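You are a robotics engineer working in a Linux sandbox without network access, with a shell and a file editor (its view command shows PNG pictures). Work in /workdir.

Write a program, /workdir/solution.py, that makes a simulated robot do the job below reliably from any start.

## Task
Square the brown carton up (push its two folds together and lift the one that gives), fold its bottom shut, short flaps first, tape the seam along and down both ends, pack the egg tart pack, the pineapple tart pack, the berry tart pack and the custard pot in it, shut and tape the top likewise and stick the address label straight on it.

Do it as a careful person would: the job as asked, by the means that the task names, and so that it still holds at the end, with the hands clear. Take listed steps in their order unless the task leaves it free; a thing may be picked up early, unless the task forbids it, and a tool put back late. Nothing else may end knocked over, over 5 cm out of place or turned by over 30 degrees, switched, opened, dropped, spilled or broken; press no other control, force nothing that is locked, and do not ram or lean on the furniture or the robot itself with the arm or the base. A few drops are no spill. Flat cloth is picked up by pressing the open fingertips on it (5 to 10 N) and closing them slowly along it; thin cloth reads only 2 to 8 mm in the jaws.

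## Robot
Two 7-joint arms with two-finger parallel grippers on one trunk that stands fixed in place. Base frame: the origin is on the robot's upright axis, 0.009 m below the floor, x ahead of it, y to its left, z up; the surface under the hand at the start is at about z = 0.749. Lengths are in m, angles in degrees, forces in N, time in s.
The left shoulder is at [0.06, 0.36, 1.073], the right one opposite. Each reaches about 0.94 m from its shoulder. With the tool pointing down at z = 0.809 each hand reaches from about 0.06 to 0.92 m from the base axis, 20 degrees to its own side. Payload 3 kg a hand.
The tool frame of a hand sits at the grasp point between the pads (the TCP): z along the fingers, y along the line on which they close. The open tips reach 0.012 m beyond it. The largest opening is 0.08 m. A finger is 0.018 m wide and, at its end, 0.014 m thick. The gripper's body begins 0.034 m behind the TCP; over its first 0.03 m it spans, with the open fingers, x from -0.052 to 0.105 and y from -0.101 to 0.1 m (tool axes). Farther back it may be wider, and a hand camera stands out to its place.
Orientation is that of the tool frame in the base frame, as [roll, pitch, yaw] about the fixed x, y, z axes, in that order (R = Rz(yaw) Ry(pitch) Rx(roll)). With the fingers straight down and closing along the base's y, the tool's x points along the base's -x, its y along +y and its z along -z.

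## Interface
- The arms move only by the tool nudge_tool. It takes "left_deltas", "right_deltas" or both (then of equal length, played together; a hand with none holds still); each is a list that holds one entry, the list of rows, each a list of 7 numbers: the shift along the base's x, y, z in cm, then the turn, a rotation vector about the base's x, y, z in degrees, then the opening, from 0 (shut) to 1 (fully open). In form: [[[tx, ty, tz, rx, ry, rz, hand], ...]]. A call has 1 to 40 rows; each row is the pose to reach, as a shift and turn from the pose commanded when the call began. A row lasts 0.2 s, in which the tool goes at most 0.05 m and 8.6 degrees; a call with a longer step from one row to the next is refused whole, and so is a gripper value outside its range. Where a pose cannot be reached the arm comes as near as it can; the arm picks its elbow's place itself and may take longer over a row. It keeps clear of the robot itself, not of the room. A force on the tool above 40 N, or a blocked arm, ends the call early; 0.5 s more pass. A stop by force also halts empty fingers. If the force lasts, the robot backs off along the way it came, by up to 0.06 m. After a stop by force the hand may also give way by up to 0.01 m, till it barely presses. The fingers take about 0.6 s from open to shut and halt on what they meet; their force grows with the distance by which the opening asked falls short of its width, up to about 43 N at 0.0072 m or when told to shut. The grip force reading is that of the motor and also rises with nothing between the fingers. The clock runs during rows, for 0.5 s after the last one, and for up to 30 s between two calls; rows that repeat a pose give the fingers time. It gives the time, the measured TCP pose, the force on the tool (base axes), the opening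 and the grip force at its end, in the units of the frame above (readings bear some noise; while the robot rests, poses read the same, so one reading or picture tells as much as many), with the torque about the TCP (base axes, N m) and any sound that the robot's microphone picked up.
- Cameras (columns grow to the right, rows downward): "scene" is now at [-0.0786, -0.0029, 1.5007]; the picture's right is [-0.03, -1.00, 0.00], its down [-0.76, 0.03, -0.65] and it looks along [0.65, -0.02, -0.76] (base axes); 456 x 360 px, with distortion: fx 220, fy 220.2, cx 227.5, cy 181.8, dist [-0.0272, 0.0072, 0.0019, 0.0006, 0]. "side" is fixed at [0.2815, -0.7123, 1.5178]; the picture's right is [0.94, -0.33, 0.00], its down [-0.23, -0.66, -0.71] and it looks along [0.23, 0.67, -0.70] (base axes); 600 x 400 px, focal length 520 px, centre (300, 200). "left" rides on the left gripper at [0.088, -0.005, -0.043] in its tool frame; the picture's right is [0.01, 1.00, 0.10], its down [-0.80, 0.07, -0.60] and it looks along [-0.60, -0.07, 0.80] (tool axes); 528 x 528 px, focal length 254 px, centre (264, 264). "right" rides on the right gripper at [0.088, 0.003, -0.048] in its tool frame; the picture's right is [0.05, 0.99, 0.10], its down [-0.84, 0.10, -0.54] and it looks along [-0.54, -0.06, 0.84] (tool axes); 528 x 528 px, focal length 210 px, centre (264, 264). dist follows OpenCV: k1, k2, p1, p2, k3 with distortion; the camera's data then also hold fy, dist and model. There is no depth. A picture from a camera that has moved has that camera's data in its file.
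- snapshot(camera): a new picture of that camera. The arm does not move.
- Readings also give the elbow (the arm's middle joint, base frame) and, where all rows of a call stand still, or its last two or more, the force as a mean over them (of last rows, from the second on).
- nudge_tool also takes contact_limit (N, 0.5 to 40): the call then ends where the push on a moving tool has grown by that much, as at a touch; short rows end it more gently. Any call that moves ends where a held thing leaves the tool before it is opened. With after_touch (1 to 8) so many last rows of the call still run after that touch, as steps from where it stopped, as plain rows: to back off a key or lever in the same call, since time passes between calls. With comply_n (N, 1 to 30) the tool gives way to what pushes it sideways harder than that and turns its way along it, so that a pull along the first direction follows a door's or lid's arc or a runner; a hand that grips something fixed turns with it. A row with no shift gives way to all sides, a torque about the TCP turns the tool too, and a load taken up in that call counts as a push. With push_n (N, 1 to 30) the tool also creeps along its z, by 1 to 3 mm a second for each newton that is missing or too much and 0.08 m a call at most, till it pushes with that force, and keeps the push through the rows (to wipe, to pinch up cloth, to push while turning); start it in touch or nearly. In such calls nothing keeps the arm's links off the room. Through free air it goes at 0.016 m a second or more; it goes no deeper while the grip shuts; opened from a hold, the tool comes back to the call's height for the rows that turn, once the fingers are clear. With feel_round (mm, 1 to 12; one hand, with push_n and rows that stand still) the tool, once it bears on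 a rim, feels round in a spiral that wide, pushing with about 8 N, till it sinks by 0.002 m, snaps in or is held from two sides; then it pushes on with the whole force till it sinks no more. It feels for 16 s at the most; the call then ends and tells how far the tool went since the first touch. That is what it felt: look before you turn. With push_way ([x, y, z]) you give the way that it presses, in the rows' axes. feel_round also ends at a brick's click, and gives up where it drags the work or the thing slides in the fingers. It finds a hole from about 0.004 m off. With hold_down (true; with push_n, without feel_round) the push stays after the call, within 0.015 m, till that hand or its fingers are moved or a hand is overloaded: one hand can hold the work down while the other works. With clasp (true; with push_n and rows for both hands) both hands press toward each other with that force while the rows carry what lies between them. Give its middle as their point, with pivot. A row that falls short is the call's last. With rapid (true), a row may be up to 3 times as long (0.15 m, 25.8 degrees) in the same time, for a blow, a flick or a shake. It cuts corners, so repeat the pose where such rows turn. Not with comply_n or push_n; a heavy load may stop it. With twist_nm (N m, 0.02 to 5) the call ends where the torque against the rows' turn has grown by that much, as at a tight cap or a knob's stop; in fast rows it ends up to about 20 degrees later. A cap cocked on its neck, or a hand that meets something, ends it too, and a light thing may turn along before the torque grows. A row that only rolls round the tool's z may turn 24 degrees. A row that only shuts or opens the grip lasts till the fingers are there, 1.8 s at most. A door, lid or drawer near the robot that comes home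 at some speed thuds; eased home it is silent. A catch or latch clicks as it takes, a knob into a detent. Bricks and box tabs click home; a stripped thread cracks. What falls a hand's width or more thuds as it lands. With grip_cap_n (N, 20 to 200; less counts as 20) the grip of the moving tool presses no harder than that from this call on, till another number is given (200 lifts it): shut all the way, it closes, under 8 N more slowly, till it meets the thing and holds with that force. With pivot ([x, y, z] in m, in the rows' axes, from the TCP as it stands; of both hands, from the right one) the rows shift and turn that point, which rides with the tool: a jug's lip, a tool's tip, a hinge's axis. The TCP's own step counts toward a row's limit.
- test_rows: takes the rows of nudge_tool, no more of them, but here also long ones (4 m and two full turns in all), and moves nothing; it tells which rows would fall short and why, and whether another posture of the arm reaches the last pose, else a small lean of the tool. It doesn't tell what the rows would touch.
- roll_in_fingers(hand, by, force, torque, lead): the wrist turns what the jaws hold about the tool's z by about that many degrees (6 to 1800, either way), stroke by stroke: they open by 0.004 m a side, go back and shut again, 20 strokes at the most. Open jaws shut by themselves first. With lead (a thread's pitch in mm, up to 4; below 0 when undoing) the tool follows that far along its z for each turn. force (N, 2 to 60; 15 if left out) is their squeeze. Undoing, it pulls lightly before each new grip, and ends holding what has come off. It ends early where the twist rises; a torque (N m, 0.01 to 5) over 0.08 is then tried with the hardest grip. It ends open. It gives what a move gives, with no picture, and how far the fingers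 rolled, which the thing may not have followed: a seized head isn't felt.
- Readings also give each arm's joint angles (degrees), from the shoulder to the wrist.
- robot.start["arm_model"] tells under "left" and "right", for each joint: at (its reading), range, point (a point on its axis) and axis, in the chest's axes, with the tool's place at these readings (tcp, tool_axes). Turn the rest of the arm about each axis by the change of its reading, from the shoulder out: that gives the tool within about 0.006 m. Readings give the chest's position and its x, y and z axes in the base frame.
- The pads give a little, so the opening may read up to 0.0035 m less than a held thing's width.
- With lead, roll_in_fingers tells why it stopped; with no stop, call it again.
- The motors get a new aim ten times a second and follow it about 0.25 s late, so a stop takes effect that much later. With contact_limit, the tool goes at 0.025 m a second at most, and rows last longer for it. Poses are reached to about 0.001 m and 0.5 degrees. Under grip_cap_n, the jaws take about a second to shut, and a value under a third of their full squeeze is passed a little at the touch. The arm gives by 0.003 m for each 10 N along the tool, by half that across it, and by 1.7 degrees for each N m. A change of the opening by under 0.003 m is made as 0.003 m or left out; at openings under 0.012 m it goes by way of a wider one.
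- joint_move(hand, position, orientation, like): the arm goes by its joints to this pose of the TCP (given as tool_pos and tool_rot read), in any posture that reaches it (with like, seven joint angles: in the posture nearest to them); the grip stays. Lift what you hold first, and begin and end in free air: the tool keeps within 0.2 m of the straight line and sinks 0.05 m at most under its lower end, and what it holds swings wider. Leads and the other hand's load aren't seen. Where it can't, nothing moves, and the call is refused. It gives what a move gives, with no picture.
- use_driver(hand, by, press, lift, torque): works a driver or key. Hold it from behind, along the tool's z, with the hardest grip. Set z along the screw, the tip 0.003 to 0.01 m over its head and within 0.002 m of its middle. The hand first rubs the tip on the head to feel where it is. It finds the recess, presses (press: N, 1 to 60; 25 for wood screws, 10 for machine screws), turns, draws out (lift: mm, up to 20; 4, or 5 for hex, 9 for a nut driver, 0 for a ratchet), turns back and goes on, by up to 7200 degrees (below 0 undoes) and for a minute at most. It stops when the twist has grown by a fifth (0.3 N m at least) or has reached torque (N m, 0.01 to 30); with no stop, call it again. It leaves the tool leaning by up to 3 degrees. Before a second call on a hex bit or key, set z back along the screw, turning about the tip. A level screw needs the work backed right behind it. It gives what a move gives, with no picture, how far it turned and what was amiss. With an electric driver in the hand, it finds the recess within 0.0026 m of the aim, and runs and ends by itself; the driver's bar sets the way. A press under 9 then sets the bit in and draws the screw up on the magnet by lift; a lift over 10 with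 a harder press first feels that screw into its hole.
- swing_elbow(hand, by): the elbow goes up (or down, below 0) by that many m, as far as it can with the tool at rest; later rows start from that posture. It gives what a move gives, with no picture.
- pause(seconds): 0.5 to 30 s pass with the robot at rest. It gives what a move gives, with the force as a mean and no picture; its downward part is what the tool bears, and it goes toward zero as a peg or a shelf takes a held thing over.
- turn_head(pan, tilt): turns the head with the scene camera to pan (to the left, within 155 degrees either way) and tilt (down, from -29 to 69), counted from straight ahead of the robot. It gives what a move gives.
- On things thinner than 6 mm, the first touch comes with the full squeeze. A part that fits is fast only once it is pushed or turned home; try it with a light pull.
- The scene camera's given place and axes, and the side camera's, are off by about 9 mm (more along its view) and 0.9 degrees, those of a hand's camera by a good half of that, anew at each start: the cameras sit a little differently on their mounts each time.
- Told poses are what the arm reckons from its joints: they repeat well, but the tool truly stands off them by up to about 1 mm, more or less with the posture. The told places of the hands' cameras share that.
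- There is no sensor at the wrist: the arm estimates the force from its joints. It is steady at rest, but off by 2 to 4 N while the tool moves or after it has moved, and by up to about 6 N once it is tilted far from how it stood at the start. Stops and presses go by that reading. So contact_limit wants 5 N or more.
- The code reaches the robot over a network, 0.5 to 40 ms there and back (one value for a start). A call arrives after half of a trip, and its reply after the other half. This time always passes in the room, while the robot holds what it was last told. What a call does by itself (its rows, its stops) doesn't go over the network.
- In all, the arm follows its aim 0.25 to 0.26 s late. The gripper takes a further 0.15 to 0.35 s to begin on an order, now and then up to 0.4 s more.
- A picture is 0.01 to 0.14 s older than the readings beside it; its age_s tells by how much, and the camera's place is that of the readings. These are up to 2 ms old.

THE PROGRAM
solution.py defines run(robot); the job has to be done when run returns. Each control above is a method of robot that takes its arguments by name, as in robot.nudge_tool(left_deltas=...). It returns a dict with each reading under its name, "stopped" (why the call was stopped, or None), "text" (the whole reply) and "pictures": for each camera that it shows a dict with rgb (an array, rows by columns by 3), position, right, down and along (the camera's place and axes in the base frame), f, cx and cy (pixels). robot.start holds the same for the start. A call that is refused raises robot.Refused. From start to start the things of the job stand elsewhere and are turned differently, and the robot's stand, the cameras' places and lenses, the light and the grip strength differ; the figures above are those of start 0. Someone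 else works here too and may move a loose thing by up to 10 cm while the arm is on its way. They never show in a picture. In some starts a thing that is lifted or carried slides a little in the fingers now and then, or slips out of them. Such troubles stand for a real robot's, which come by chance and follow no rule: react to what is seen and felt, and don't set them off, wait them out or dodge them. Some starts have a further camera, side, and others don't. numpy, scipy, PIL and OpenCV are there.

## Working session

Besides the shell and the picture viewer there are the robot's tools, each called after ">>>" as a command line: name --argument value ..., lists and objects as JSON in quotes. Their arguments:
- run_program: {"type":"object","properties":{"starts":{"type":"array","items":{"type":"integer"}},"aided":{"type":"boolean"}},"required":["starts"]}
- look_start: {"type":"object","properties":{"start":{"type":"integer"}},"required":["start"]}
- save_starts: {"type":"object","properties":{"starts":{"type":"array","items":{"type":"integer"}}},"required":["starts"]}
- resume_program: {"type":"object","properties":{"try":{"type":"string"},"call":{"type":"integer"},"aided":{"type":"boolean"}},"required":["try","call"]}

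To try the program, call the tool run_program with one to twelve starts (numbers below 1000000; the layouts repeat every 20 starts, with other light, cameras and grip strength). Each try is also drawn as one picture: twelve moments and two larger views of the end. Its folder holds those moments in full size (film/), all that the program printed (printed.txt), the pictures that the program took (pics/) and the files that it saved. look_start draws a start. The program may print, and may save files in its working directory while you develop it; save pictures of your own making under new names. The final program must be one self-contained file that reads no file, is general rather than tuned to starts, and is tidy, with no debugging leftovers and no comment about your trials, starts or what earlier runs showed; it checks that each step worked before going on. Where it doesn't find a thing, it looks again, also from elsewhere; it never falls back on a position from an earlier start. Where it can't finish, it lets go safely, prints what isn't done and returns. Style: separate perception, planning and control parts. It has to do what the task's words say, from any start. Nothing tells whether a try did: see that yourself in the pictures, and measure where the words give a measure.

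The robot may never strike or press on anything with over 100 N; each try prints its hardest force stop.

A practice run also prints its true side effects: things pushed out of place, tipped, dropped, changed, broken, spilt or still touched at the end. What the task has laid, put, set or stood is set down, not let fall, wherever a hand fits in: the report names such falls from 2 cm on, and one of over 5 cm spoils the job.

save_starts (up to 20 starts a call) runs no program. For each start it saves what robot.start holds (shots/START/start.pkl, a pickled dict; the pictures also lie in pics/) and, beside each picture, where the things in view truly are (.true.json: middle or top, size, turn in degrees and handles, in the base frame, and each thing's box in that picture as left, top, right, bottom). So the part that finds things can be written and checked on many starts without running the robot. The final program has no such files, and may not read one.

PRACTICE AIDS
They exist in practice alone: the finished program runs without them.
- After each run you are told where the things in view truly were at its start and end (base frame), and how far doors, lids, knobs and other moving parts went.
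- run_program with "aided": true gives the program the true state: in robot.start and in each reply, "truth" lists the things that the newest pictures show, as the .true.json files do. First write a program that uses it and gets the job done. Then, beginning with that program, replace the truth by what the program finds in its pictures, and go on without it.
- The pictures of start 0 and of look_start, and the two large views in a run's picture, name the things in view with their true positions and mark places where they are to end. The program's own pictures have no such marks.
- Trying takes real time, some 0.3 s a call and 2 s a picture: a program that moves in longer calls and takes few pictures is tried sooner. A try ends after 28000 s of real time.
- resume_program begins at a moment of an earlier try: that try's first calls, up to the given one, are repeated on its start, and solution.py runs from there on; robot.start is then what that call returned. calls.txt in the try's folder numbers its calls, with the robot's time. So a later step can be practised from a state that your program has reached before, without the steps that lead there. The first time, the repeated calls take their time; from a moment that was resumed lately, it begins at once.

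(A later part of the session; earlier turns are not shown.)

View /workdir/v/a.png

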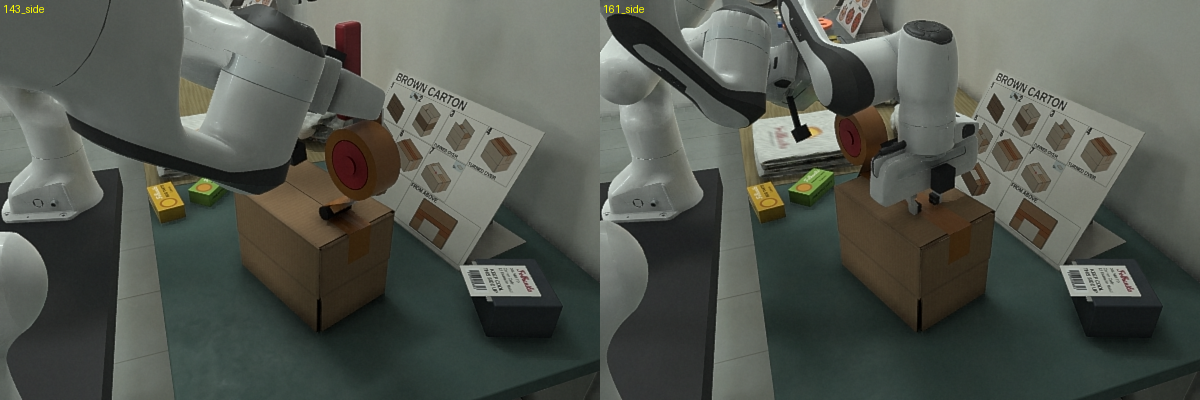

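```bash
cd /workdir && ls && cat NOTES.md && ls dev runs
```

```text
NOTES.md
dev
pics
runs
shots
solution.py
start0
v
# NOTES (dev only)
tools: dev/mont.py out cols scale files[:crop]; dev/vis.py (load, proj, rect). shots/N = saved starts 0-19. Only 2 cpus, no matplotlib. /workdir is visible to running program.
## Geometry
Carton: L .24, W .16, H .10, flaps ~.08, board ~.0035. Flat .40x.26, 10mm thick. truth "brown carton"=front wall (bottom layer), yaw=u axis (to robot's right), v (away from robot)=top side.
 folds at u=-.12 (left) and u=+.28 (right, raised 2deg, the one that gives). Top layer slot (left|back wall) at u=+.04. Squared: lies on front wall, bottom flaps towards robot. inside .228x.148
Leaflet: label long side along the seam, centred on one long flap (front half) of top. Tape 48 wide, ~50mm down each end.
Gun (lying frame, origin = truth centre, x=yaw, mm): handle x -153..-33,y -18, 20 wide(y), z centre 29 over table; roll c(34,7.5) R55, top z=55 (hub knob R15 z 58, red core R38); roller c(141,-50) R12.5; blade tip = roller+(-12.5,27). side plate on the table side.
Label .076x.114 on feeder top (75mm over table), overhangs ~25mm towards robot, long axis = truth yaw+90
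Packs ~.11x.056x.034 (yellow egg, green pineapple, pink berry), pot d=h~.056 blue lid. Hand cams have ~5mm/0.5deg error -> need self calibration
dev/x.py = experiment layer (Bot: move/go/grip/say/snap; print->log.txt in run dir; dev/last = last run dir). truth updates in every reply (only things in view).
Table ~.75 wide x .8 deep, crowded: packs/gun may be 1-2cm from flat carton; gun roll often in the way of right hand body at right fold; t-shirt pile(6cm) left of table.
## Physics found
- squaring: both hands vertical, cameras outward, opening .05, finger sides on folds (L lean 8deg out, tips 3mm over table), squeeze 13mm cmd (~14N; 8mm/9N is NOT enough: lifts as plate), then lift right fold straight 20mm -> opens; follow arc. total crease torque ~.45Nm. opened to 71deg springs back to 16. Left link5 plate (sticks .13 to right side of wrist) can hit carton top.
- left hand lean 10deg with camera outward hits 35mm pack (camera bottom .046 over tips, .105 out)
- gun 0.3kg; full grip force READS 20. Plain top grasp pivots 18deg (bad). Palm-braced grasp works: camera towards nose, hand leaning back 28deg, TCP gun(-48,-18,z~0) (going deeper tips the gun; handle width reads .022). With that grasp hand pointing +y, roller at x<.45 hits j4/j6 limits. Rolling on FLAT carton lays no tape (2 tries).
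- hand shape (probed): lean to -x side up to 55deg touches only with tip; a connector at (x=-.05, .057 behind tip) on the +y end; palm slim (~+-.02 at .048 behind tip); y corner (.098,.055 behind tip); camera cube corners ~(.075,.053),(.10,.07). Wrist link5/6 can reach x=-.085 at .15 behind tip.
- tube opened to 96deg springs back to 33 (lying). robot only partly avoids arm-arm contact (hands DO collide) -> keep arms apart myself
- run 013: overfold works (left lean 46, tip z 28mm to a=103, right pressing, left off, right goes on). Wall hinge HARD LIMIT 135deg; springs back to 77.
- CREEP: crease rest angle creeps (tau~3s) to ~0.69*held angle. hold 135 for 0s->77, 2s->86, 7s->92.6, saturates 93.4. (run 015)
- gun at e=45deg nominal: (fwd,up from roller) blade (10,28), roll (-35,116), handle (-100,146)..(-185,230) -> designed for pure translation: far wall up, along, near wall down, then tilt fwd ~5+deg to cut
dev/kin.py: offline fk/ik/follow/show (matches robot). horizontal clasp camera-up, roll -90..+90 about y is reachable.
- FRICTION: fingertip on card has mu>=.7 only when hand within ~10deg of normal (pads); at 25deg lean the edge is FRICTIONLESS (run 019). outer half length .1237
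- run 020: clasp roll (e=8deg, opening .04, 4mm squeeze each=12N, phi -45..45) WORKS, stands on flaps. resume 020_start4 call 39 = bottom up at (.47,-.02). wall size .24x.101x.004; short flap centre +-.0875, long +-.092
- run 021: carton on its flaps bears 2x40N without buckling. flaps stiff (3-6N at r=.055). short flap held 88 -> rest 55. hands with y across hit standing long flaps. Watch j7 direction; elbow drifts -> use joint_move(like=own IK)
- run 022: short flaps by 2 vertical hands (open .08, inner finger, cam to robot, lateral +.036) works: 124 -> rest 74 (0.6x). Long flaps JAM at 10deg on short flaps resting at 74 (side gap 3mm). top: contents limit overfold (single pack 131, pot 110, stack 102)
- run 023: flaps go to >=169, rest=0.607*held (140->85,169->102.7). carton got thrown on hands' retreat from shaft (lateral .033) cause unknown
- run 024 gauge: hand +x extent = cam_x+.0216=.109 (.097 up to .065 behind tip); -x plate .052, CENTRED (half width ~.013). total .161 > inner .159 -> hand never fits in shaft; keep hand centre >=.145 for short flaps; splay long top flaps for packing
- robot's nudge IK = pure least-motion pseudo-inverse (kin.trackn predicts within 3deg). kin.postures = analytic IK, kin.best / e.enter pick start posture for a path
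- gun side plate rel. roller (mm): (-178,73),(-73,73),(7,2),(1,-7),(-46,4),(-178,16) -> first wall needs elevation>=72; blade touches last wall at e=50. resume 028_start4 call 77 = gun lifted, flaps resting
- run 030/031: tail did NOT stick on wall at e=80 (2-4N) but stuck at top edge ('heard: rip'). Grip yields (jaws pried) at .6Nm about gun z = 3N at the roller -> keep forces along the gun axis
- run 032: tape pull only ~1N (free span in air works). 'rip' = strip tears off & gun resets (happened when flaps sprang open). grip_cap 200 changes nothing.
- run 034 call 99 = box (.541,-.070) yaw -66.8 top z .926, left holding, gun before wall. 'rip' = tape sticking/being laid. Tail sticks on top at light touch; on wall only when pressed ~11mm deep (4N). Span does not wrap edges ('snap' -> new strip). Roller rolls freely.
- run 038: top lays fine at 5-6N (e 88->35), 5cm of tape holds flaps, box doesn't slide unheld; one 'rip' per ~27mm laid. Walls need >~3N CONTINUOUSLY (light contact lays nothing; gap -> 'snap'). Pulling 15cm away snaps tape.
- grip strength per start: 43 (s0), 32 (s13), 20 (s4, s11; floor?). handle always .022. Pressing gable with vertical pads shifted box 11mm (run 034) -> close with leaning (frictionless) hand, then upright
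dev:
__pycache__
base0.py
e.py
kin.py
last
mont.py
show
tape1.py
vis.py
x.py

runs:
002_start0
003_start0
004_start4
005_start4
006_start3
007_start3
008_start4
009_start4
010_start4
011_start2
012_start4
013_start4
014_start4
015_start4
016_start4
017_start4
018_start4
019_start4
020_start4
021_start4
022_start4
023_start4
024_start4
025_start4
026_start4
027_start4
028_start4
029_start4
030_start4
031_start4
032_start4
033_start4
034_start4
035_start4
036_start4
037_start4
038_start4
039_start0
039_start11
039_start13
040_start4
```

```bash
cd /workdir && cat dev/x.py && cat dev/e.py && cat solution.py
```

```text
"""dev experiment layer"""
import math, time, pickle, json, os
import numpy as np, cv2
from scipy.spatial.transform import Rotation as Rot
np.set_printoptions(precision=4,suppress=True,linewidth=160)
X,Y,Z=np.eye(3)
import builtins
def print(*a):
    with open('log.txt','a') as f: builtins.print(*a,file=f)
HANDS=('left','right')
def unit(v):
    v=np.asarray(v,float); return v/np.linalg.norm(v)
def pose(p=(0,0,0),R=np.eye(3)):
    T=np.eye(4); T[:3,:3]=R; T[:3,3]=p; return T
def shift(*p): return pose(p[0] if len(p)==1 else p)
def turn(axis,deg,about=(0,0,0)):
    R=Rot.from_rotvec(unit(axis)*math.radians(deg)).as_matrix(); a=np.asarray(about,float); return pose(a-R@a,R)
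def tool(p,z,x):
    z=unit(z); x=np.asarray(x,float); x=unit(x-z*(x@z)); return pose(p,np.column_stack([x,np.cross(z,x),z]))
inv=np.linalg.inv
def at(T,*p): return T[:3,:3]@np.asarray(p[0] if len(p)==1 else p,float)+T[:3,3]
def sind(a): return math.sin(math.radians(a))
def cosd(a): return math.cos(math.radians(a))
def rv(A,B): return Rot.from_matrix(B[:3,:3]@A[:3,:3].T).as_rotvec(degrees=True)
def blend(A,B,t): return pose(A[:3,3]*(1-t)+B[:3,3]*t,Rot.from_rotvec(rv(A,B)*t,degrees=True).as_matrix()@A[:3,:3])
class Bot:
    def __init__(s,robot):
        s.r=robot; s.last=robot.start; s.cmd={}; s.op={}; s.T={}
        for h in HANDS:
            s.cmd[h]=s.meas(h); s.op[h]=min(0.08,s.last[h+'_gripper_width'])
            if s.last[h+'_grip_force']>8: s.op[h]=0
        for t in robot.start.get('truth',[]): s.T[t['name']]=t
    def meas(s,h): return pose(s.last[h+'_tool_pos'],Rot.from_euler('xyz',s.last[h+'_tool_rot'],degrees=True).as_matrix())
    def F(s,h): return np.array(s.last[h+'_wrist_force'])
    def W(s,h): return s.last[h+'_gripper_width']
    def play(s,rows,**kw):
        n=len(next(iter(rows.values())))
        for i in range(0,n,40):
            a={h+'_deltas':[[[float(x) for x in [*((T[:3,3]-s.cmd[h][:3,3])*100),*rv(s.cmd[h],T),min(1,max(0,s.op[h]/0.08))]] for T in r[i:i+40]]] for h,r in rows.items()}
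            s.last=s.r.nudge_tool(**a,**kw)
            extra={k:v for k,v in s.last.items() if not k.startswith(('left_','right_','chest','head','time','text','truth','pict','stop')) and 'joints allow' not in k}
            if extra: print('   !',extra)
            for h,r in rows.items():
                s.cmd[h]=r[i:i+40][-1]
                e=s.meas(h)[:3,3]-s.cmd[h][:3,3]; ea=np.linalg.norm(rv(s.cmd[h],s.meas(h)))
                if s.last['stopped'] or 'push_n' in kw or 'comply_n' in kw: s.cmd[h]=s.meas(h)
                elif np.linalg.norm(e)>0.012 or ea>7:
                    print('   ! off',h,e,ea,s.last[h+'_joint angles']); s.cmd[h]=s.meas(h)
                    if np.linalg.norm(e)>0.02 or ea>10: raise SystemExit
            if s.last['stopped']:
                print('   ! stopped',s.last['stopped']); return False
        return True
    def move(s,left=None,right=None,v=0.2,w=40,hold=0,**kw):
        ways={h:([p] if isinstance(p,np.ndarray) else list(p)) for h,p in (('left',left),('right',right)) if p is not None}
        m=max(map(len,ways.values())); rows={h:[] for h in ways}; cur={h:s.cmd[h] for h in ways}
        for k in range(m):
            nx={h:p[min(k,len(p)-1)] for h,p in ways.items()}
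            n=max(max(1,math.ceil(np.linalg.norm(nx[h][:3,3]-cur[h][:3,3])/(v*0.2)-1e-6),math.ceil(np.linalg.norm(rv(cur[h],nx[h]))/(w*0.2)-1e-6)) for h in ways)
            for h in ways: rows[h]+=[blend(cur[h],nx[h],i/n) for i in range(1,n+1)]
            cur=nx
        for h in ways: rows[h]+=[cur[h]]*hold
        return s.play(rows,**kw)
    def go(s,h,p,**kw): return s.move(**{h:p},**kw)
    def grip(s,left=None,right=None,**kw):
        rows={}
        for h,o in (('left',left),('right',right)):
            if o is not None: s.op[h]=o; rows[h]=[s.cmd[h]]*2
        return s.play(rows,**kw)
    def jmove(s,h,T,like=None):
        s.last=s.r.joint_move(hand=h,position=T[:3,3].tolist(),orientation=Rot.from_matrix(T[:3,:3]).as_euler('xyz',degrees=True).tolist(),**({'like':list(map(float,like))} if like is not None else {})); s.cmd[h]=T
    def snap(s,*cams):
        s.seen={}; out=[]
        for c in cams or ('side',):
            r=s.r.snapshot(camera=c); out.append(r['pictures'][c])
            for t in r.get('truth',[]): s.T[t['name']]=t; s.seen[t['name']]=t
        return out
    def say(s,tag,*cams):
        if cams: s.snap(*cams); T=s.seen
        else:
            T={t['name']:t for t in s.last.get('truth',[])}; s.T.update(T)
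        a=' '.join(''.join(w[0] if w!='back' else 'k' for w in n.split()[2:])+'=%g'%t['now'] for n,t in sorted(T.items()) if abs(t.get('now',0))>0.5)
        c=T.get('brown carton'); 
        print(tag,'t',s.last['time_s'],'FL',s.F('left'),'FR',s.F('right'),a,(c['centre'],c.get('yaw'),c.get('tilt')) if c else '')
def look(target,direction,dist,up=Z):
    Rc=tool([0.088,0,-0.045],[-0.57,-0.06,0.82],[-0.82,0.08,-0.57])
    return tool(np.array(target)-unit(direction)*dist,direction,up)@inv(Rc)
from x import *
def box(b,cams=('side','scene')):
    """frame at the middle of the tube: x=u, y=v(top), z=front->back"""
    b.snap(*cams); T=b.seen
    g=lambda n: np.array(T[n]['centre']) if n in T else None
    f,k,l,r=[g('brown carton'+n) for n in ('',' back wall',' left wall',' right wall')]
    c=(l+r)/2 if l is not None and r is not None else (f+k)/2
    u=unit(r-c if r is not None else c-l); w=k-c if k is not None else c-f
    w=unit(w-u*(w@u)); return pose(c,np.column_stack([u,np.cross(w,u),w]))
def roll(b,c,u,off,f0,f1,target,zt,e=8,half=0.1237,yaw=0):
    """c middle, off contact offset (world), hands turn about -u from f0 to f1"""
    H={h:turn(-u,f0)@tool([0,0,0],-s*u*cosd(e)-Z*sind(e),Z)@shift(-0.009,0,-0.012) for h,s in (('left',-1),('right',1))}
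    P=lambda gap,up=0,M=np.eye(4):[M@shift(c+off+s*u*(half+gap)+up*Z)@H[h] for h,s in (('left',-1),('right',1))]
    b.op={'left':0.04,'right':0.04}
    b.move(*P(0.05,0.1)); b.move(*P(0.03)); b.move(*P(0.004),v=0.05,hold=1); F0=b.F('left')-b.F('right'); b.say('pre')
    for gap in np.arange(-0.002,-0.012,-0.002):
        b.move(*P(gap),v=0.03,hold=1); f=-(b.F('left')-b.F('right')-F0)@u/2; print(gap,f)
        if f>10: break
    Ms=[shift((target-c)*t+Z*0.06)@turn(Z,yaw*t,c)@turn(-u,(f1-f0)*t,c) for t in np.linspace(0,1,10)]
    W=[P(gap,0,M) for M in Ms]; b.move([w[0] for w in W],[w[1] for w in W],v=0.1,w=30); b.say('rolled','side')
    M=shift(-0.06*Z)@Ms[-1]; b.move(*P(gap,0,M),v=0.05,hold=1); b.say('down','side')
    b.move(*P(0.03,0,M),v=0.05); b.move(*[shift(0.1*Z)@p for p in P(0.06,0,M)]); b.say('free','side','scene')
import kin
GH=shift(-.048,-.018,0.001)@turn(Y,-28)@tool([0,0,0],-Z,X)
def gunpose(p,f,e):
    x=f*cosd(e)-Z*sind(e); y=f*sind(e)+Z*cosd(e)
    return pose(p,np.column_stack([x,y,np.cross(x,y)]))@shift(-.141,.05,0)
def jgo(b,h,T):
    q,e=kin.solve(h,T); b.jmove(h,T,q); print('jgo',h,np.round(q),'%.3f'%e,np.round(b.last[h+'_joint angles']))
def G(b): print('   gap %.3f'%kin.gap(b.last['left_joint angles'],b.last['right_joint angles']),np.round(b.last['left_joint angles']),np.round(b.last['right_joint angles']))
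def frame(b):
    B=box(b); c=B[:3,3]; u=unit(B[:3,0]*[1,1,0]); return c+0.0505*Z,u,np.cross(Z,u)

def shorts(b,T=(150,150)):
    top,u,w=frame(b)
    def SP(s,d,h): return pose(top+s*u*d+h*Z+0.0*w)@turn(w,s*8)@shift(s*u*0.04)@tool([0,0,0],-Z,-w)@shift(0,0,-0.012)   # pad edge of inner finger
    both=lambda d,h:[SP(s,d,h) for s in (-1,1)]
    b.op={'left':0.08,'right':0.08}
    b.move(*both(0.19,0.12)); b.move(*both(0.155,0.10)); b.move(*both(0.155,0.055),v=0.08); b.say('pre')
    W=[both(*p) for p in ((0.138,0.055),(0.118,0.05),(0.104,0.035),(0.10,0.01),(0.10,-0.02))]
    b.move([p[0] for p in W],[p[1] for p in W],v=0.04); b.say('mid')
    b.move(*[SP(s,0.1217-0.036*sind(t)+0.002*cosd(t),-0.004+0.036*cosd(t)+0.002*sind(t)) for s,t in zip((-1,1),T)],v=0.03)
    b.last=b.r.pause(seconds=8); b.say('held')
    W=[both(*p) for p in ((0.102,0.02),(0.14,0.07),(0.2,0.14))]
    b.move([p[0] for p in W],[p[1] for p in W],v=0.06); b.say('free','side')
def longs(b):
    top,u,w=frame(b)
    def LP(lat,h,lean,du=0.0):   # inner edge of tips
        return [tool(top+s*w*lat-s*u*du+h*Z,-Z*cosd(lean)-s*w*sind(lean),s*w)@shift(0.009,0,-0.012) for s in (1,-1)]
    P=LP(0.11,0.15,15,0.22); jgo(b,'left',P[0]); jgo(b,'right',P[1])
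    b.move(*LP(0.11,0.11,20)); G(b); b.move(*LP(0.10,0.066,20),v=0.06); b.say('pre','scene')
    def lo(t):
        r=np.interp(t,[0,45,90],[0.066,0.055,0.035]); return LP(0.0815-r*sind(t)+0.002*cosd(t),r*cosd(t)+0.003*sind(t),np.interp(t,[0,60],[20,25]))
    for t in (10,20,40,60,75,85,90,93):
        if not b.move(*lo(t),v=0.05,hold=1): break
        b.say(t)
        if max(np.linalg.norm(b.F(h)) for h in HANDS)>22: break
    G(b); b.last=b.r.pause(seconds=10); b.say('held','scene')
    b.move(*LP(0.07,0.05,25),v=0.06); b.move(*LP(0.10,0.10,20)); b.move(*LP(0.1,0.14,10,0.22)); b.say('free','side','scene')
def enter(b,h,poses):
    W,m=kin.best(h,poses,np.array(b.last[h+'_joint angles'])); print('enter',h,W[0].round(),W[-1].round(),'margin %.0f'%m); b.jmove(h,poses[0],W[0])
def gs(b,tag,top,u,*cams):
    b.snap(*(cams or ('side',))); T=b.seen; g=T.get('red tape gun'); s=''
    if g:
        c=np.array(g['centre']); d=np.array(g['handles'][0])-c
        Gp=b.meas('right')@inv(GH); s='dev %s'%(1000*(c-Gp[:3,3])@Gp[:3,:3]).round()
    a=[T.get('brown carton %s bottom flap'%n,{}).get('now') for n in ('front','back')]; c=T.get('brown carton',{})
    print(tag,'L',b.F('left'),'R',b.F('right'),'tq',np.array(b.last['right_ft_torque']),'w',b.W('right'),b.last['right_grip_force'],s,a,c.get('centre'),c.get('yaw'))
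import sys; sys.path.insert(0,'/workdir/dev')
from e import *
def run(robot):
    b=Bot(robot); b.op={'right':0,'left':0.03}
    top=np.array([.541,-.070,.926]); u=unit([cosd(-66.8),sind(-66.8),0]); w=np.cross(Z,u)
    def R(s,h,e,pry=0):
        H=gunpose(top+s*u+h*Z,u,e)@GH; return turn(w,pry,H[:3,3])@H
    L=lambda s,h,lat=0: tool(top+s*u+h*Z+lat*w,-Z,-u)@shift(0,0,-0.012)
    def go(*ps,v=.03):
        b.go('right',[R(*p) for p in ps],v=v,hold=1); gs(b,np.round(ps[-1],3),top,u)
    go((.145,-.048,80))
    go((.1365,-.048,80,4))
    go((.1365,-.03,80,5.5),(.1365,-.006,80,7))
    arc=lambda s0,h0,r,A,E,P:[(s0+r*cosd(a),h0+r*sind(a),e,p) for a,e,p in zip(A,E,P)]
    go(*arc(.118,-.006,.0175,(15,30,45,60,75,90),[80]*6,(7,6.5,5.5,4,2,0))); go((.07,.011,85))
    b.go('left',[shift(0,0,.07)@b.cmd['left'],shift(0.15,.3,.25)@b.cmd['left']]); gs(b,'left off',top,u)
    go((.0,.011,70),(-.06,.011,50),(-.10,.011,25,1),v=.06); G(b)
    b.go('left',[L(.04,.2,.08),L(.04,.02)]); b.go('left',L(.04,-.005),v=.03); G(b)
    go((-.118,.0115,20,1.5),*arc(-.118,-.006,.0175,(105,120,135,150,165,180),(18,16,14,12,12,12),(1.5,1,.5,0,-.5,-1))); go((-.134,-.03,12,-1)); go((-.134,-.05,12,-1)); G(b)
    for e in (45,52,58): go((-.136,-.05,e),v=.08)
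    go((-.17,-.03,50),(-.15,.1,50),v=.1); b.snap('scene')
```

```bash
cd /workdir && cat dev/kin.py && cat dev/vis.py dev/mont.py dev/show dev/last
```

```text
"""offline FR3 model in the robot's own joint readings"""
from x import *
LO=np.array([-164,-99,-164,6,-164,-33,-209.]); HI=np.array([164,99,164,174,164,179,119.])
def Rz(a):
    c,s=math.cos(a),math.sin(a); return np.array([[c,-s,0],[s,c,0],[0,0,1]])
def Ry(a):
    c,s=math.cos(a),math.sin(a); return np.array([[c,0,s],[0,1,0],[-s,0,c]])
def fk(h,q):
    m=-1 if h=='left' else 1; q=np.radians(q)
    p=np.array([0.06,-m*0.36,1.073]); P=[];A=[]
    P.append(p);A.append(m*Z); R=Rz(m*q[0])
    P.append(p);A.append(R[:,1]); R=R@Ry(q[1])
    p=p+0.316*R[:,2]; P.append(p);A.append(m*R[:,2]); R=R@Rz(m*q[2])
    p=p+0.0825*R[:,0]; P.append(p);A.append(R[:,1]); R=R@Ry(q[3])
    p=p-0.0825*R[:,0]+0.384*R[:,2]; P.append(p);A.append(m*R[:,2]); R=R@Rz(m*q[4])
    P.append(p);A.append(R[:,1]); R=R@Ry(q[5])
    p=p-0.088*R[:,0]; P.append(p);A.append(m*R[:,2]); R=R@Rz(m*q[6])
    return pose(p+0.207*R[:,2],R),np.array(P),np.array(A)
def ik(h,T,q,n=40,ns=0.3):
    q=np.array(q,float)
    for i in range(n):
        F,P,A=fk(h,q)
        e=np.r_[T[:3,3]-F[:3,3],np.radians(rv(F,T))*0.3]
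        J=np.r_[np.cross(A,F[:3,3]-P).T,A.T*0.3]
        Ji=J.T@np.linalg.inv(J@J.T+1e-4*np.eye(6))
        g=np.exp((LO-q)/20)-np.exp((q-HI)/20)
        d=Ji@e+(ns*(np.eye(7)-Ji@J)@g if i<n-3 else 0)
        d*=min(1,0.3/max(1e-9,abs(d).max()))
        q=np.clip(q+np.degrees(d),LO,HI)
    return q,np.linalg.norm(e)
def margin(q): return min((q-LO).min(),(HI-q).min())
Q0=[10,-5,0,125,0,58,10]
def follow(h,poses,q=Q0,n=6):
    out=[]; cur=fk(h,q)[0]
    for T in poses:
        k=max(1,int(np.linalg.norm(rv(cur,T))/10),int(np.linalg.norm(T[:3,3]-cur[:3,3])/0.04)); worst=999;we=0
        for i in range(1,k+1):
            q,e=ik(h,blend(cur,T,i/k),q,n); worst=min(worst,margin(q)); we=max(we,e)
        out.append((q,e,worst,we)); cur=T
    return out
def show(h,poses,q=Q0):
    for q,e,w,we in follow(h,poses,q):
        F,P,A=fk(h,q); builtins.print(h,np.round(q),'err %.3f/%.3f margin %.0f/%.0f'%(e,we,margin(q),w),'elbow',P[3].round(2),'wrist',P[4].round(2))
    return q
def balls(h,q):
    F,P,A=fk(h,q); m=-1 if h=='left' else 1
    z5=m*A[4]; y5=A[5]; z7=F[:3,2]; y4=A[3]; w=P[4]
    B=[(P[0],.11),(P[0]+m*A[2]*.12,.065),(P[0]+m*A[2]*.22,.062),(P[3]+.045*y4,.062),(P[3]-.045*y4,.062),(w-.30*z5,.06),(w-.23*z5,.06),(w-.18*z5-.04*y5,.055),(w-.12*z5-.08*y5,.036),(w-.07*z5-.09*y5,.036),
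       (w-.072*y5,.058),(w-.02*y5,.055),(w,.05),(P[6]-.035*z7,.05),(P[6]+.015*z7,.05),(P[6]+.065*z7,.048),(at(F,0,.065,-.125),.028)]
    B+=[(at(F,0,y,z),.028) for y in (-.075,-.025,.025,.075) for z in (-.09,-.06)]+[(at(F,.088,0,-.055),.022)]
    return np.array([b[0] for b in B]),np.array([b[1] for b in B])
def gap(ql,qr):
    a,ra=balls('left',ql); b,rb=balls('right',qr)
    return (np.linalg.norm(a[:,None]-b[None],axis=2)-ra[:,None]-rb[None]).min()
def solve(h,T,near=None):
    best=None
    for q in ([near] if near is not None else [])+[[10,10,0,125,j5,60,j7] for j5 in (0,90,-90) for j7 in (-140,-45,50)]:
        q,e=ik(h,T,q,30)
        sc=min(margin(q),35)-e*3000-0.15*abs(q[2])
        if best is None or sc>best[0]+0.5: best=(sc,q,e)
    return best[1],best[2]
def _R(axis,a):
    c,s=np.cos(a),np.sin(a); R=np.zeros(a.shape+(3,3)); i,j=(axis+1)%3,(axis+2)%3
    R[...,axis,axis]=1; R[...,i,i]=R[...,j,j]=c; R[...,j,i]=s; R[...,i,j]=-s; return R
def postures(h,T,step=1.5):
    m=-1 if h=='left' else 1; S=np.array([0.06,-m*0.36,1.073])
    q7=np.radians(np.arange(LO[6],HI[6],step)); R6=T[:3,:3]@_R(2,-m*q7)
    v=at(T,0,0,-0.207)+0.088*R6[:,:,0]-S; a,b=math.hypot(.0825,.316),math.hypot(.0825,.384)
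    out=[]
    with np.errstate(invalid='ignore'):
        q4=math.atan2(.0825,.316)+math.atan2(.0825,.384)+np.arccos(((v*v).sum(1)-a*a-b*b)/(2*a*b))
        v4=_R(1,-q4)@[.0825,0,.316]+[-.0825,0,.384]; v6=np.einsum('nij,ni->nj',R6,v)
        t=np.arcsin(-v6[:,1]/v4[:,0])
        for q5 in (t,np.pi-t):
            q6=np.arctan2(v4[:,0]*np.cos(q5),v4[:,2])-np.arctan2(v6[:,0],v6[:,2])
            R3=R6@_R(1,-q6)@_R(2,-q5)@_R(1,-q4)
            for s in (1,-1):
                out.append(np.column_stack([m*np.arctan2(s*R3[:,1,2],s*R3[:,0,2]),s*np.arccos(R3[:,2,2]),m*np.arctan2(s*R3[:,2,1],-s*R3[:,2,0]),q4,m*q5,q6,q7]))
        mid=(LO+HI)/2; Q=(np.degrees(np.vstack(out))-mid+180)%360-180+mid
        return Q[((Q>LO)&(Q<HI)).all(1)]
def track(h,q,poses):
    """pure least-motion following"""
    cur=fk(h,q)[0]; out=[]
    for T in poses:
        k=max(1,int(np.linalg.norm(rv(cur,T))/5),int(np.linalg.norm(T[:3,3]-cur[:3,3])/0.02))
        for i in range(1,k+1):
            q,e=ik(h,blend(cur,T,i/k),q,3,0); out.append(q)
        cur=T
    return np.array(out)
def fkn(h,Q):
    m=-1 if h=='left' else 1; Q=np.radians(Q); n=len(Q)
    p=np.tile([0.06,-m*0.36,1.073],(n,1)); R=np.tile(np.eye(3),(n,1,1)); P=[];A=[]
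    for j,off in enumerate(((0,0,0),(0,0,0),(0,0,.316),(.0825,0,0),(-.0825,0,.384),(0,0,0),(-.088,0,0))):
        p=p+R@off; P.append(p)
        if j%2: A.append(R[:,:,1]); R=R@_R(1,Q[:,j])
        else: A.append(m*R[:,:,2]); R=R@_R(2,m*Q[:,j])
    return p+.207*R[:,:,2],R,np.stack(P,1),np.stack(A,1)
def dense(poses,d=0.03,a=8):
    out=[poses[0]]
    for A,B in zip(poses,poses[1:]):
        k=max(1,math.ceil(np.linalg.norm(rv(A,B))/a),math.ceil(np.linalg.norm(A[:3,3]-B[:3,3])/d))
        out+=[blend(A,B,i/k) for i in range(1,k+1)]
    return out
def trackn(h,Q,poses):
    out=[]; bad=np.zeros(len(Q))
    for T in dense(poses):
        for _ in range(3):
            p,R,P,A=fkn(h,Q)
            e=np.hstack([T[:3,3]-p,0.15*np.cross(R.transpose(0,2,1),T[:3,:3].T).sum(1)])
            Jt=np.concatenate([np.cross(A,p[:,None]-P),0.3*A],2)
            Q=Q+np.degrees((Jt@np.linalg.solve(Jt.transpose(0,2,1)@Jt+1e-4*np.eye(6),e[...,None]))[...,0])
        bad=np.maximum(bad,np.linalg.norm(e,axis=1)); out.append(Q)
    return np.stack(out,1),bad
def best(h,poses,now=None,k=1):
    Q=postures(h,poses[0],3); Q=Q[abs(Q[:,2])<110]
    if not len(Q): return None,-99
    W,bad=trackn(h,Q,poses); m=np.minimum(W-LO,HI-W); m[...,3]=np.minimum(W[...,3]-35,3*(HI[3]-W[...,3])); m=m.min((1,2))-bad*1e4
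    sc=np.minimum(m,30)-0.1*abs(W[...,1]).max(1)-(0.03*abs(Q-now).sum(1) if now is not None else 0)
    i=sc.argmax(); return W[i],m[i]
import json, numpy as np, cv2
from PIL import Image
def load(f):
    d=json.load(open(f[:-4]+'.json')); d={k:(np.array(v) if isinstance(v,list) else v) for k,v in d.items()}
    d['rgb']=np.array(Image.open(f).convert('RGB')); return d
def proj(c,P):
    d=np.asarray(P)-c['position']; z=d@c['along']; x=d@c['right']/z; y=d@c['down']/z
    if 'dist' in c:
        k1,k2,p1,p2,k3=c['dist']; r=x*x+y*y; s=1+k1*r+k2*r*r+k3*r**3
        x,y=x*s+2*p1*x*y+p2*(r+2*x*x),y*s+p1*(r+2*y*y)+2*p2*x*y
    u=np.stack([c['cx']+c['f']*x,c['cy']+c.get('fy',c['f'])*y],-1)
    u[z<=0.005]=-1e4
    return u
def rect(c,o,ex,ey,xr,yr,res,grid=0.01):
    xs=np.arange(xr[0],xr[1],res); ys=np.arange(yr[1],yr[0],-res)
    P=np.array(o)+xs[None,:,None]*np.array(ex)+ys[:,None,None]*np.array(ey)
    u=proj(c,P).astype(np.float32)-0.5
    im=cv2.remap(c['rgb'],u[...,0],u[...,1],cv2.INTER_CUBIC)
    if grid:
        for x in np.arange(np.ceil(xr[0]/grid),xr[1]/grid):
            for y in np.arange(np.ceil(yr[0]/grid),yr[1]/grid):
                p=(int(round((x*grid-xr[0])/res)),int(round((yr[1]-y*grid)/res)))
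                big=x%5==0 and y%5==0
                cv2.circle(im,p,2 if big else 1,(0,255,255),-1)
                if big: cv2.putText(im,'%d,%d'%(round(x*grid*1000),round(y*grid*1000)),(p[0]+3,p[1]-3),0,0.35,(255,255,0))
    return im
#!/usr/bin/env python3
"""mont.py out cols scale files... (file[:x0,y0,x1,y1])"""
import sys
from PIL import Image, ImageDraw
out,cols,sc=sys.argv[1],int(sys.argv[2]),float(sys.argv[3])
ims=[]
for f in sys.argv[4:]:
    c=None
    if ':' in f: f,c=f.split(':'); c=tuple(map(int,c.split(',')))
    im=Image.open(f).convert('RGB')
    if c: im=im.crop(c)
    im=im.resize((int(im.width*sc),int(im.height*sc)),Image.LANCZOS)
    ImageDraw.Draw(im).text((3,3),f.split('/')[-1][:-4],fill=(255,255,0))
    ims.append(im)
w=max(i.width for i in ims);h=max(i.height for i in ims)
W=Image.new('RGB',(w*min(cols,len(ims)),h*((len(ims)+cols-1)//cols)))
for k,i in enumerate(ims): W.paste(i,(w*(k%cols),h*(k//cols)))
W.save(out)
#!/bin/bash
cd /workdir; d=$(dev/last); cat $d/log.txt | sed 's/ kw=[0-9.]*//; s/ rw=[0-9.]*//; s/  */ /g' | cut -c1-170; tail -1 $d/calls.txt
#!/bin/bash
ls -d /workdir/runs/* | tail -${1:-1}
```

View /workdir/start0/pics/000_side.png

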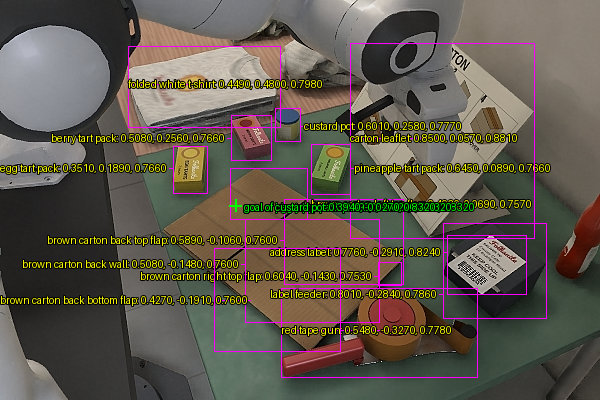

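```bash
cd /workdir && ls runs/040_start4 runs/040_start4/pics runs/040_start4/film | head -100; cat runs/040_start4/calls.txt | tail -36; dev/show
```

```text
runs/040_start4:
calls.txt
film
film.png
log.txt
pics
printed.txt
solution.py

runs/040_start4/film:
00_173s.png
01_173s.png
02_183s.png
03_183s.png
04_183s.png
05_193s.png
06_193s.png
07_204s.png
08_204s.png
09_204s.png
10_211s.png
11_211s.png

runs/040_start4/pics:
130_side.json
130_side.png
132_side.json
132_side.png
134_side.json
134_side.png
136_side.json
136_side.png
138_side.json
138_side.png
141_side.json
141_side.png
143_side.json
143_side.png
146_side.json
146_side.png
150_side.json
150_side.png
153_side.json
153_side.png
155_side.json
155_side.png
157_side.json
157_side.png
159_side.json
159_side.png
161_side.json
161_side.png
93 159.3 s nudge_tool
94 162.9 s joint_move
95 164.2 s nudge_tool
96 166.4 s nudge_tool
97 171.7 s joint_move
98 173.2 s nudge_tool
99 173.2 s snapshot
100 175.8 s nudge_tool
101 175.8 s snapshot
102 177.0 s nudge_tool
103 177.0 s snapshot
104 179.1 s nudge_tool
105 179.2 s snapshot
106 181.1 s nudge_tool
107 181.1 s snapshot
108 183.1 s nudge_tool
109 183.1 s snapshot
110 186.0 s nudge_tool
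111 186.1 s snapshot
112 193.2 s nudge_tool
113 193.2 s snapshot
114 196.8 s nudge_tool
115 198.3 s nudge_tool
116 202.2 s nudge_tool
117 202.3 s snapshot
118 204.0 s nudge_tool
119 204.0 s snapshot
120 205.6 s nudge_tool
121 205.6 s snapshot
122 207.7 s nudge_tool
123 207.8 s snapshot
124 208.9 s nudge_tool
125 208.9 s snapshot
126 209.9 s nudge_tool
127 209.9 s snapshot
128 211.4 s nudge_tool
[ 0.145 -0.048 80. ] L [-3.2 2.6 23.6] R [ 1. -2.2 -1.8] tq [0.26 0.42 0.21] w 0.022 19.7 dev [ 1. -2. 0.] [90.3, 90.3] [0.465, -0.102, 0.873] -67.0
 ! {'heard': 'rip'}
[ 0.136 -0.048 80. 4. ] L [-3.5 2.7 23.9] R [ 2.6 -6.6 -1.6] tq [-0.47 0.05 0.29] w 0.0227 20.1 dev [0. 1. 0.] [90.3, 90.3] [0.465, -0.102, 0.873] -67.0
 ! {'heard': 'rip'}
[ 0.136 -0.006 80. 7. ] L [-4.3 4.2 24.6] R [ 2.3 -5.9 -1.5] tq [-0.46 0.07 0.1 ] w 0.0237 20.2 dev [-0. 3. 0.] [90.3, 90.3] [0.465, -0.102, 0.873] -67.0
 ! {'heard': 'rip'}
[ 0.118 0.012 80. 0. ] L [-4. 3.5 24.3] R [ 2.1 -3. 1.7] tq [0.03 0.36 0.09] w 0.0225 20.3 dev [2. 0. 0.] [90.3, 90.3] [0.465, -0.102, 0.873] -67.0
 ! {'heard': 'rip'}
[ 0.07 0.011 85. ] L [-3.5 3.4 23.8] R [ 0.7 -3.6 5.3] tq [0.24 0.23 0.23] w 0.022 19.8 dev [ 2. -1. 0.] [90.4, 90.4] [0.465, -0.102, 0.873] -67.0
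left off L [-1.8 1.2 2.7] R [-1. -2.4 5.7] tq [0.4 0.11 0.13] w 0.022 19.5 dev [ 2. -1. 0.] [90.3, 90.4] [0.465, -0.103, 0.873] -67.0
 ! {'heard': 'rip, rip, rip, rip'}
[-0.1 0.011 25. 1. ] L [-0.4 1.4 1.7] R [ 2.8 -2.9 3.5] tq [-0.31 0.33 0.17] w 0.0225 19.9 dev [2. 0. 1.] [90.3, 90.4] [0.465, -0.103, 0.873] -67.0
 gap 0.072 [-63. 5. 68. 101. -1. 76. -59.] [108. 22. -44. 117. -85. 56. 66.]
 gap 0.018 [ 2. 44. 52. 93. -39. 62. -2.] [108. 22. -44. 117. -85. 56. 66.]
 ! {'heard': 'rip'}
[-0.136 -0.006 12. -1. ] L [-4.8 5.3 25.8] R [ 1.5 -1.8 -0.5] tq [0.49 0.63 0.09] w 0.022 20.4 dev [ 2. -1. 0.] [90.4, 90.4] [0.465, -0.103, 0.873] -67.0
[-0.134 -0.03 12. -1. ] L [-4.7 5.2 25.7] R [2.3 0.6 0.9] tq [0.71 0.9 0.21] w 0.022 19.7 dev [ 1. -1. 0.] [90.4, 90.4] [0.465, -0.103, 0.873] -67.0
 ! {'heard': 'rip'}
[-0.134 -0.05 12. -1. ] L [-4.6 5.1 25.7] R [1. 1.5 0.5] tq [0.59 0.86 0.12] w 0.022 20.0 dev [ 1. -1. 0.] [90.4, 90.4] [0.465, -0.103, 0.873] -67.0
 gap 0.039 [ 2. 44. 52. 93. -39. 62. -2.] [106. 43. -38. 105. -78. 60. 61.]
[-0.136 -0.05 45. ] L [-4.5 4.8 25.7] R [ 0.2 -3.2 -2.4] tq [0.58 0.43 0.28] w 0.0225 20.5 dev [ 2. -3. 0.] [90.4, 90.4] [0.466, -0.103, 0.873] -67.0
[-0.136 -0.05 52. ] L [-4.2 4.8 25.6] R [ 0.9 -0.9 -3.3] tq [0.4 0.27 0.09] w 0.0225 20.3 dev [ 3. -3. 1.] [90.4, 90.4] [0.466, -0.103, 0.873] -67.0
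 ! {'right hand out of reach, approached as far as the arm can': 'row 2 (row 2: the arm would meet the other arm; short by 0.006 m and 2.0 degrees)'}
[-0.136 -0.05 58. ] L [-4.3 5.1 25.6] R [ 1.4 -0.1 -3.4] tq [ 0.26 0.25 -0.06] w 0.0225 20.0 dev [ 2. -3. 1.] [90.4, 90.4] [0.466, -0.103, 0.873] -67.0
 ! {'right hand out of reach, approached as far as the arm can': 'row 5 (row 5: the arm would meet the other arm; short by 0.019 m and 0.0 degrees)'}
 ! off right [-0.0096 0.022 -0.1133] 1.6973642159294606 [106.9, 15.2, -44.6, 117.0, -82.4, 47.4, 77.0]
128 211.4 s nudge_tool
```

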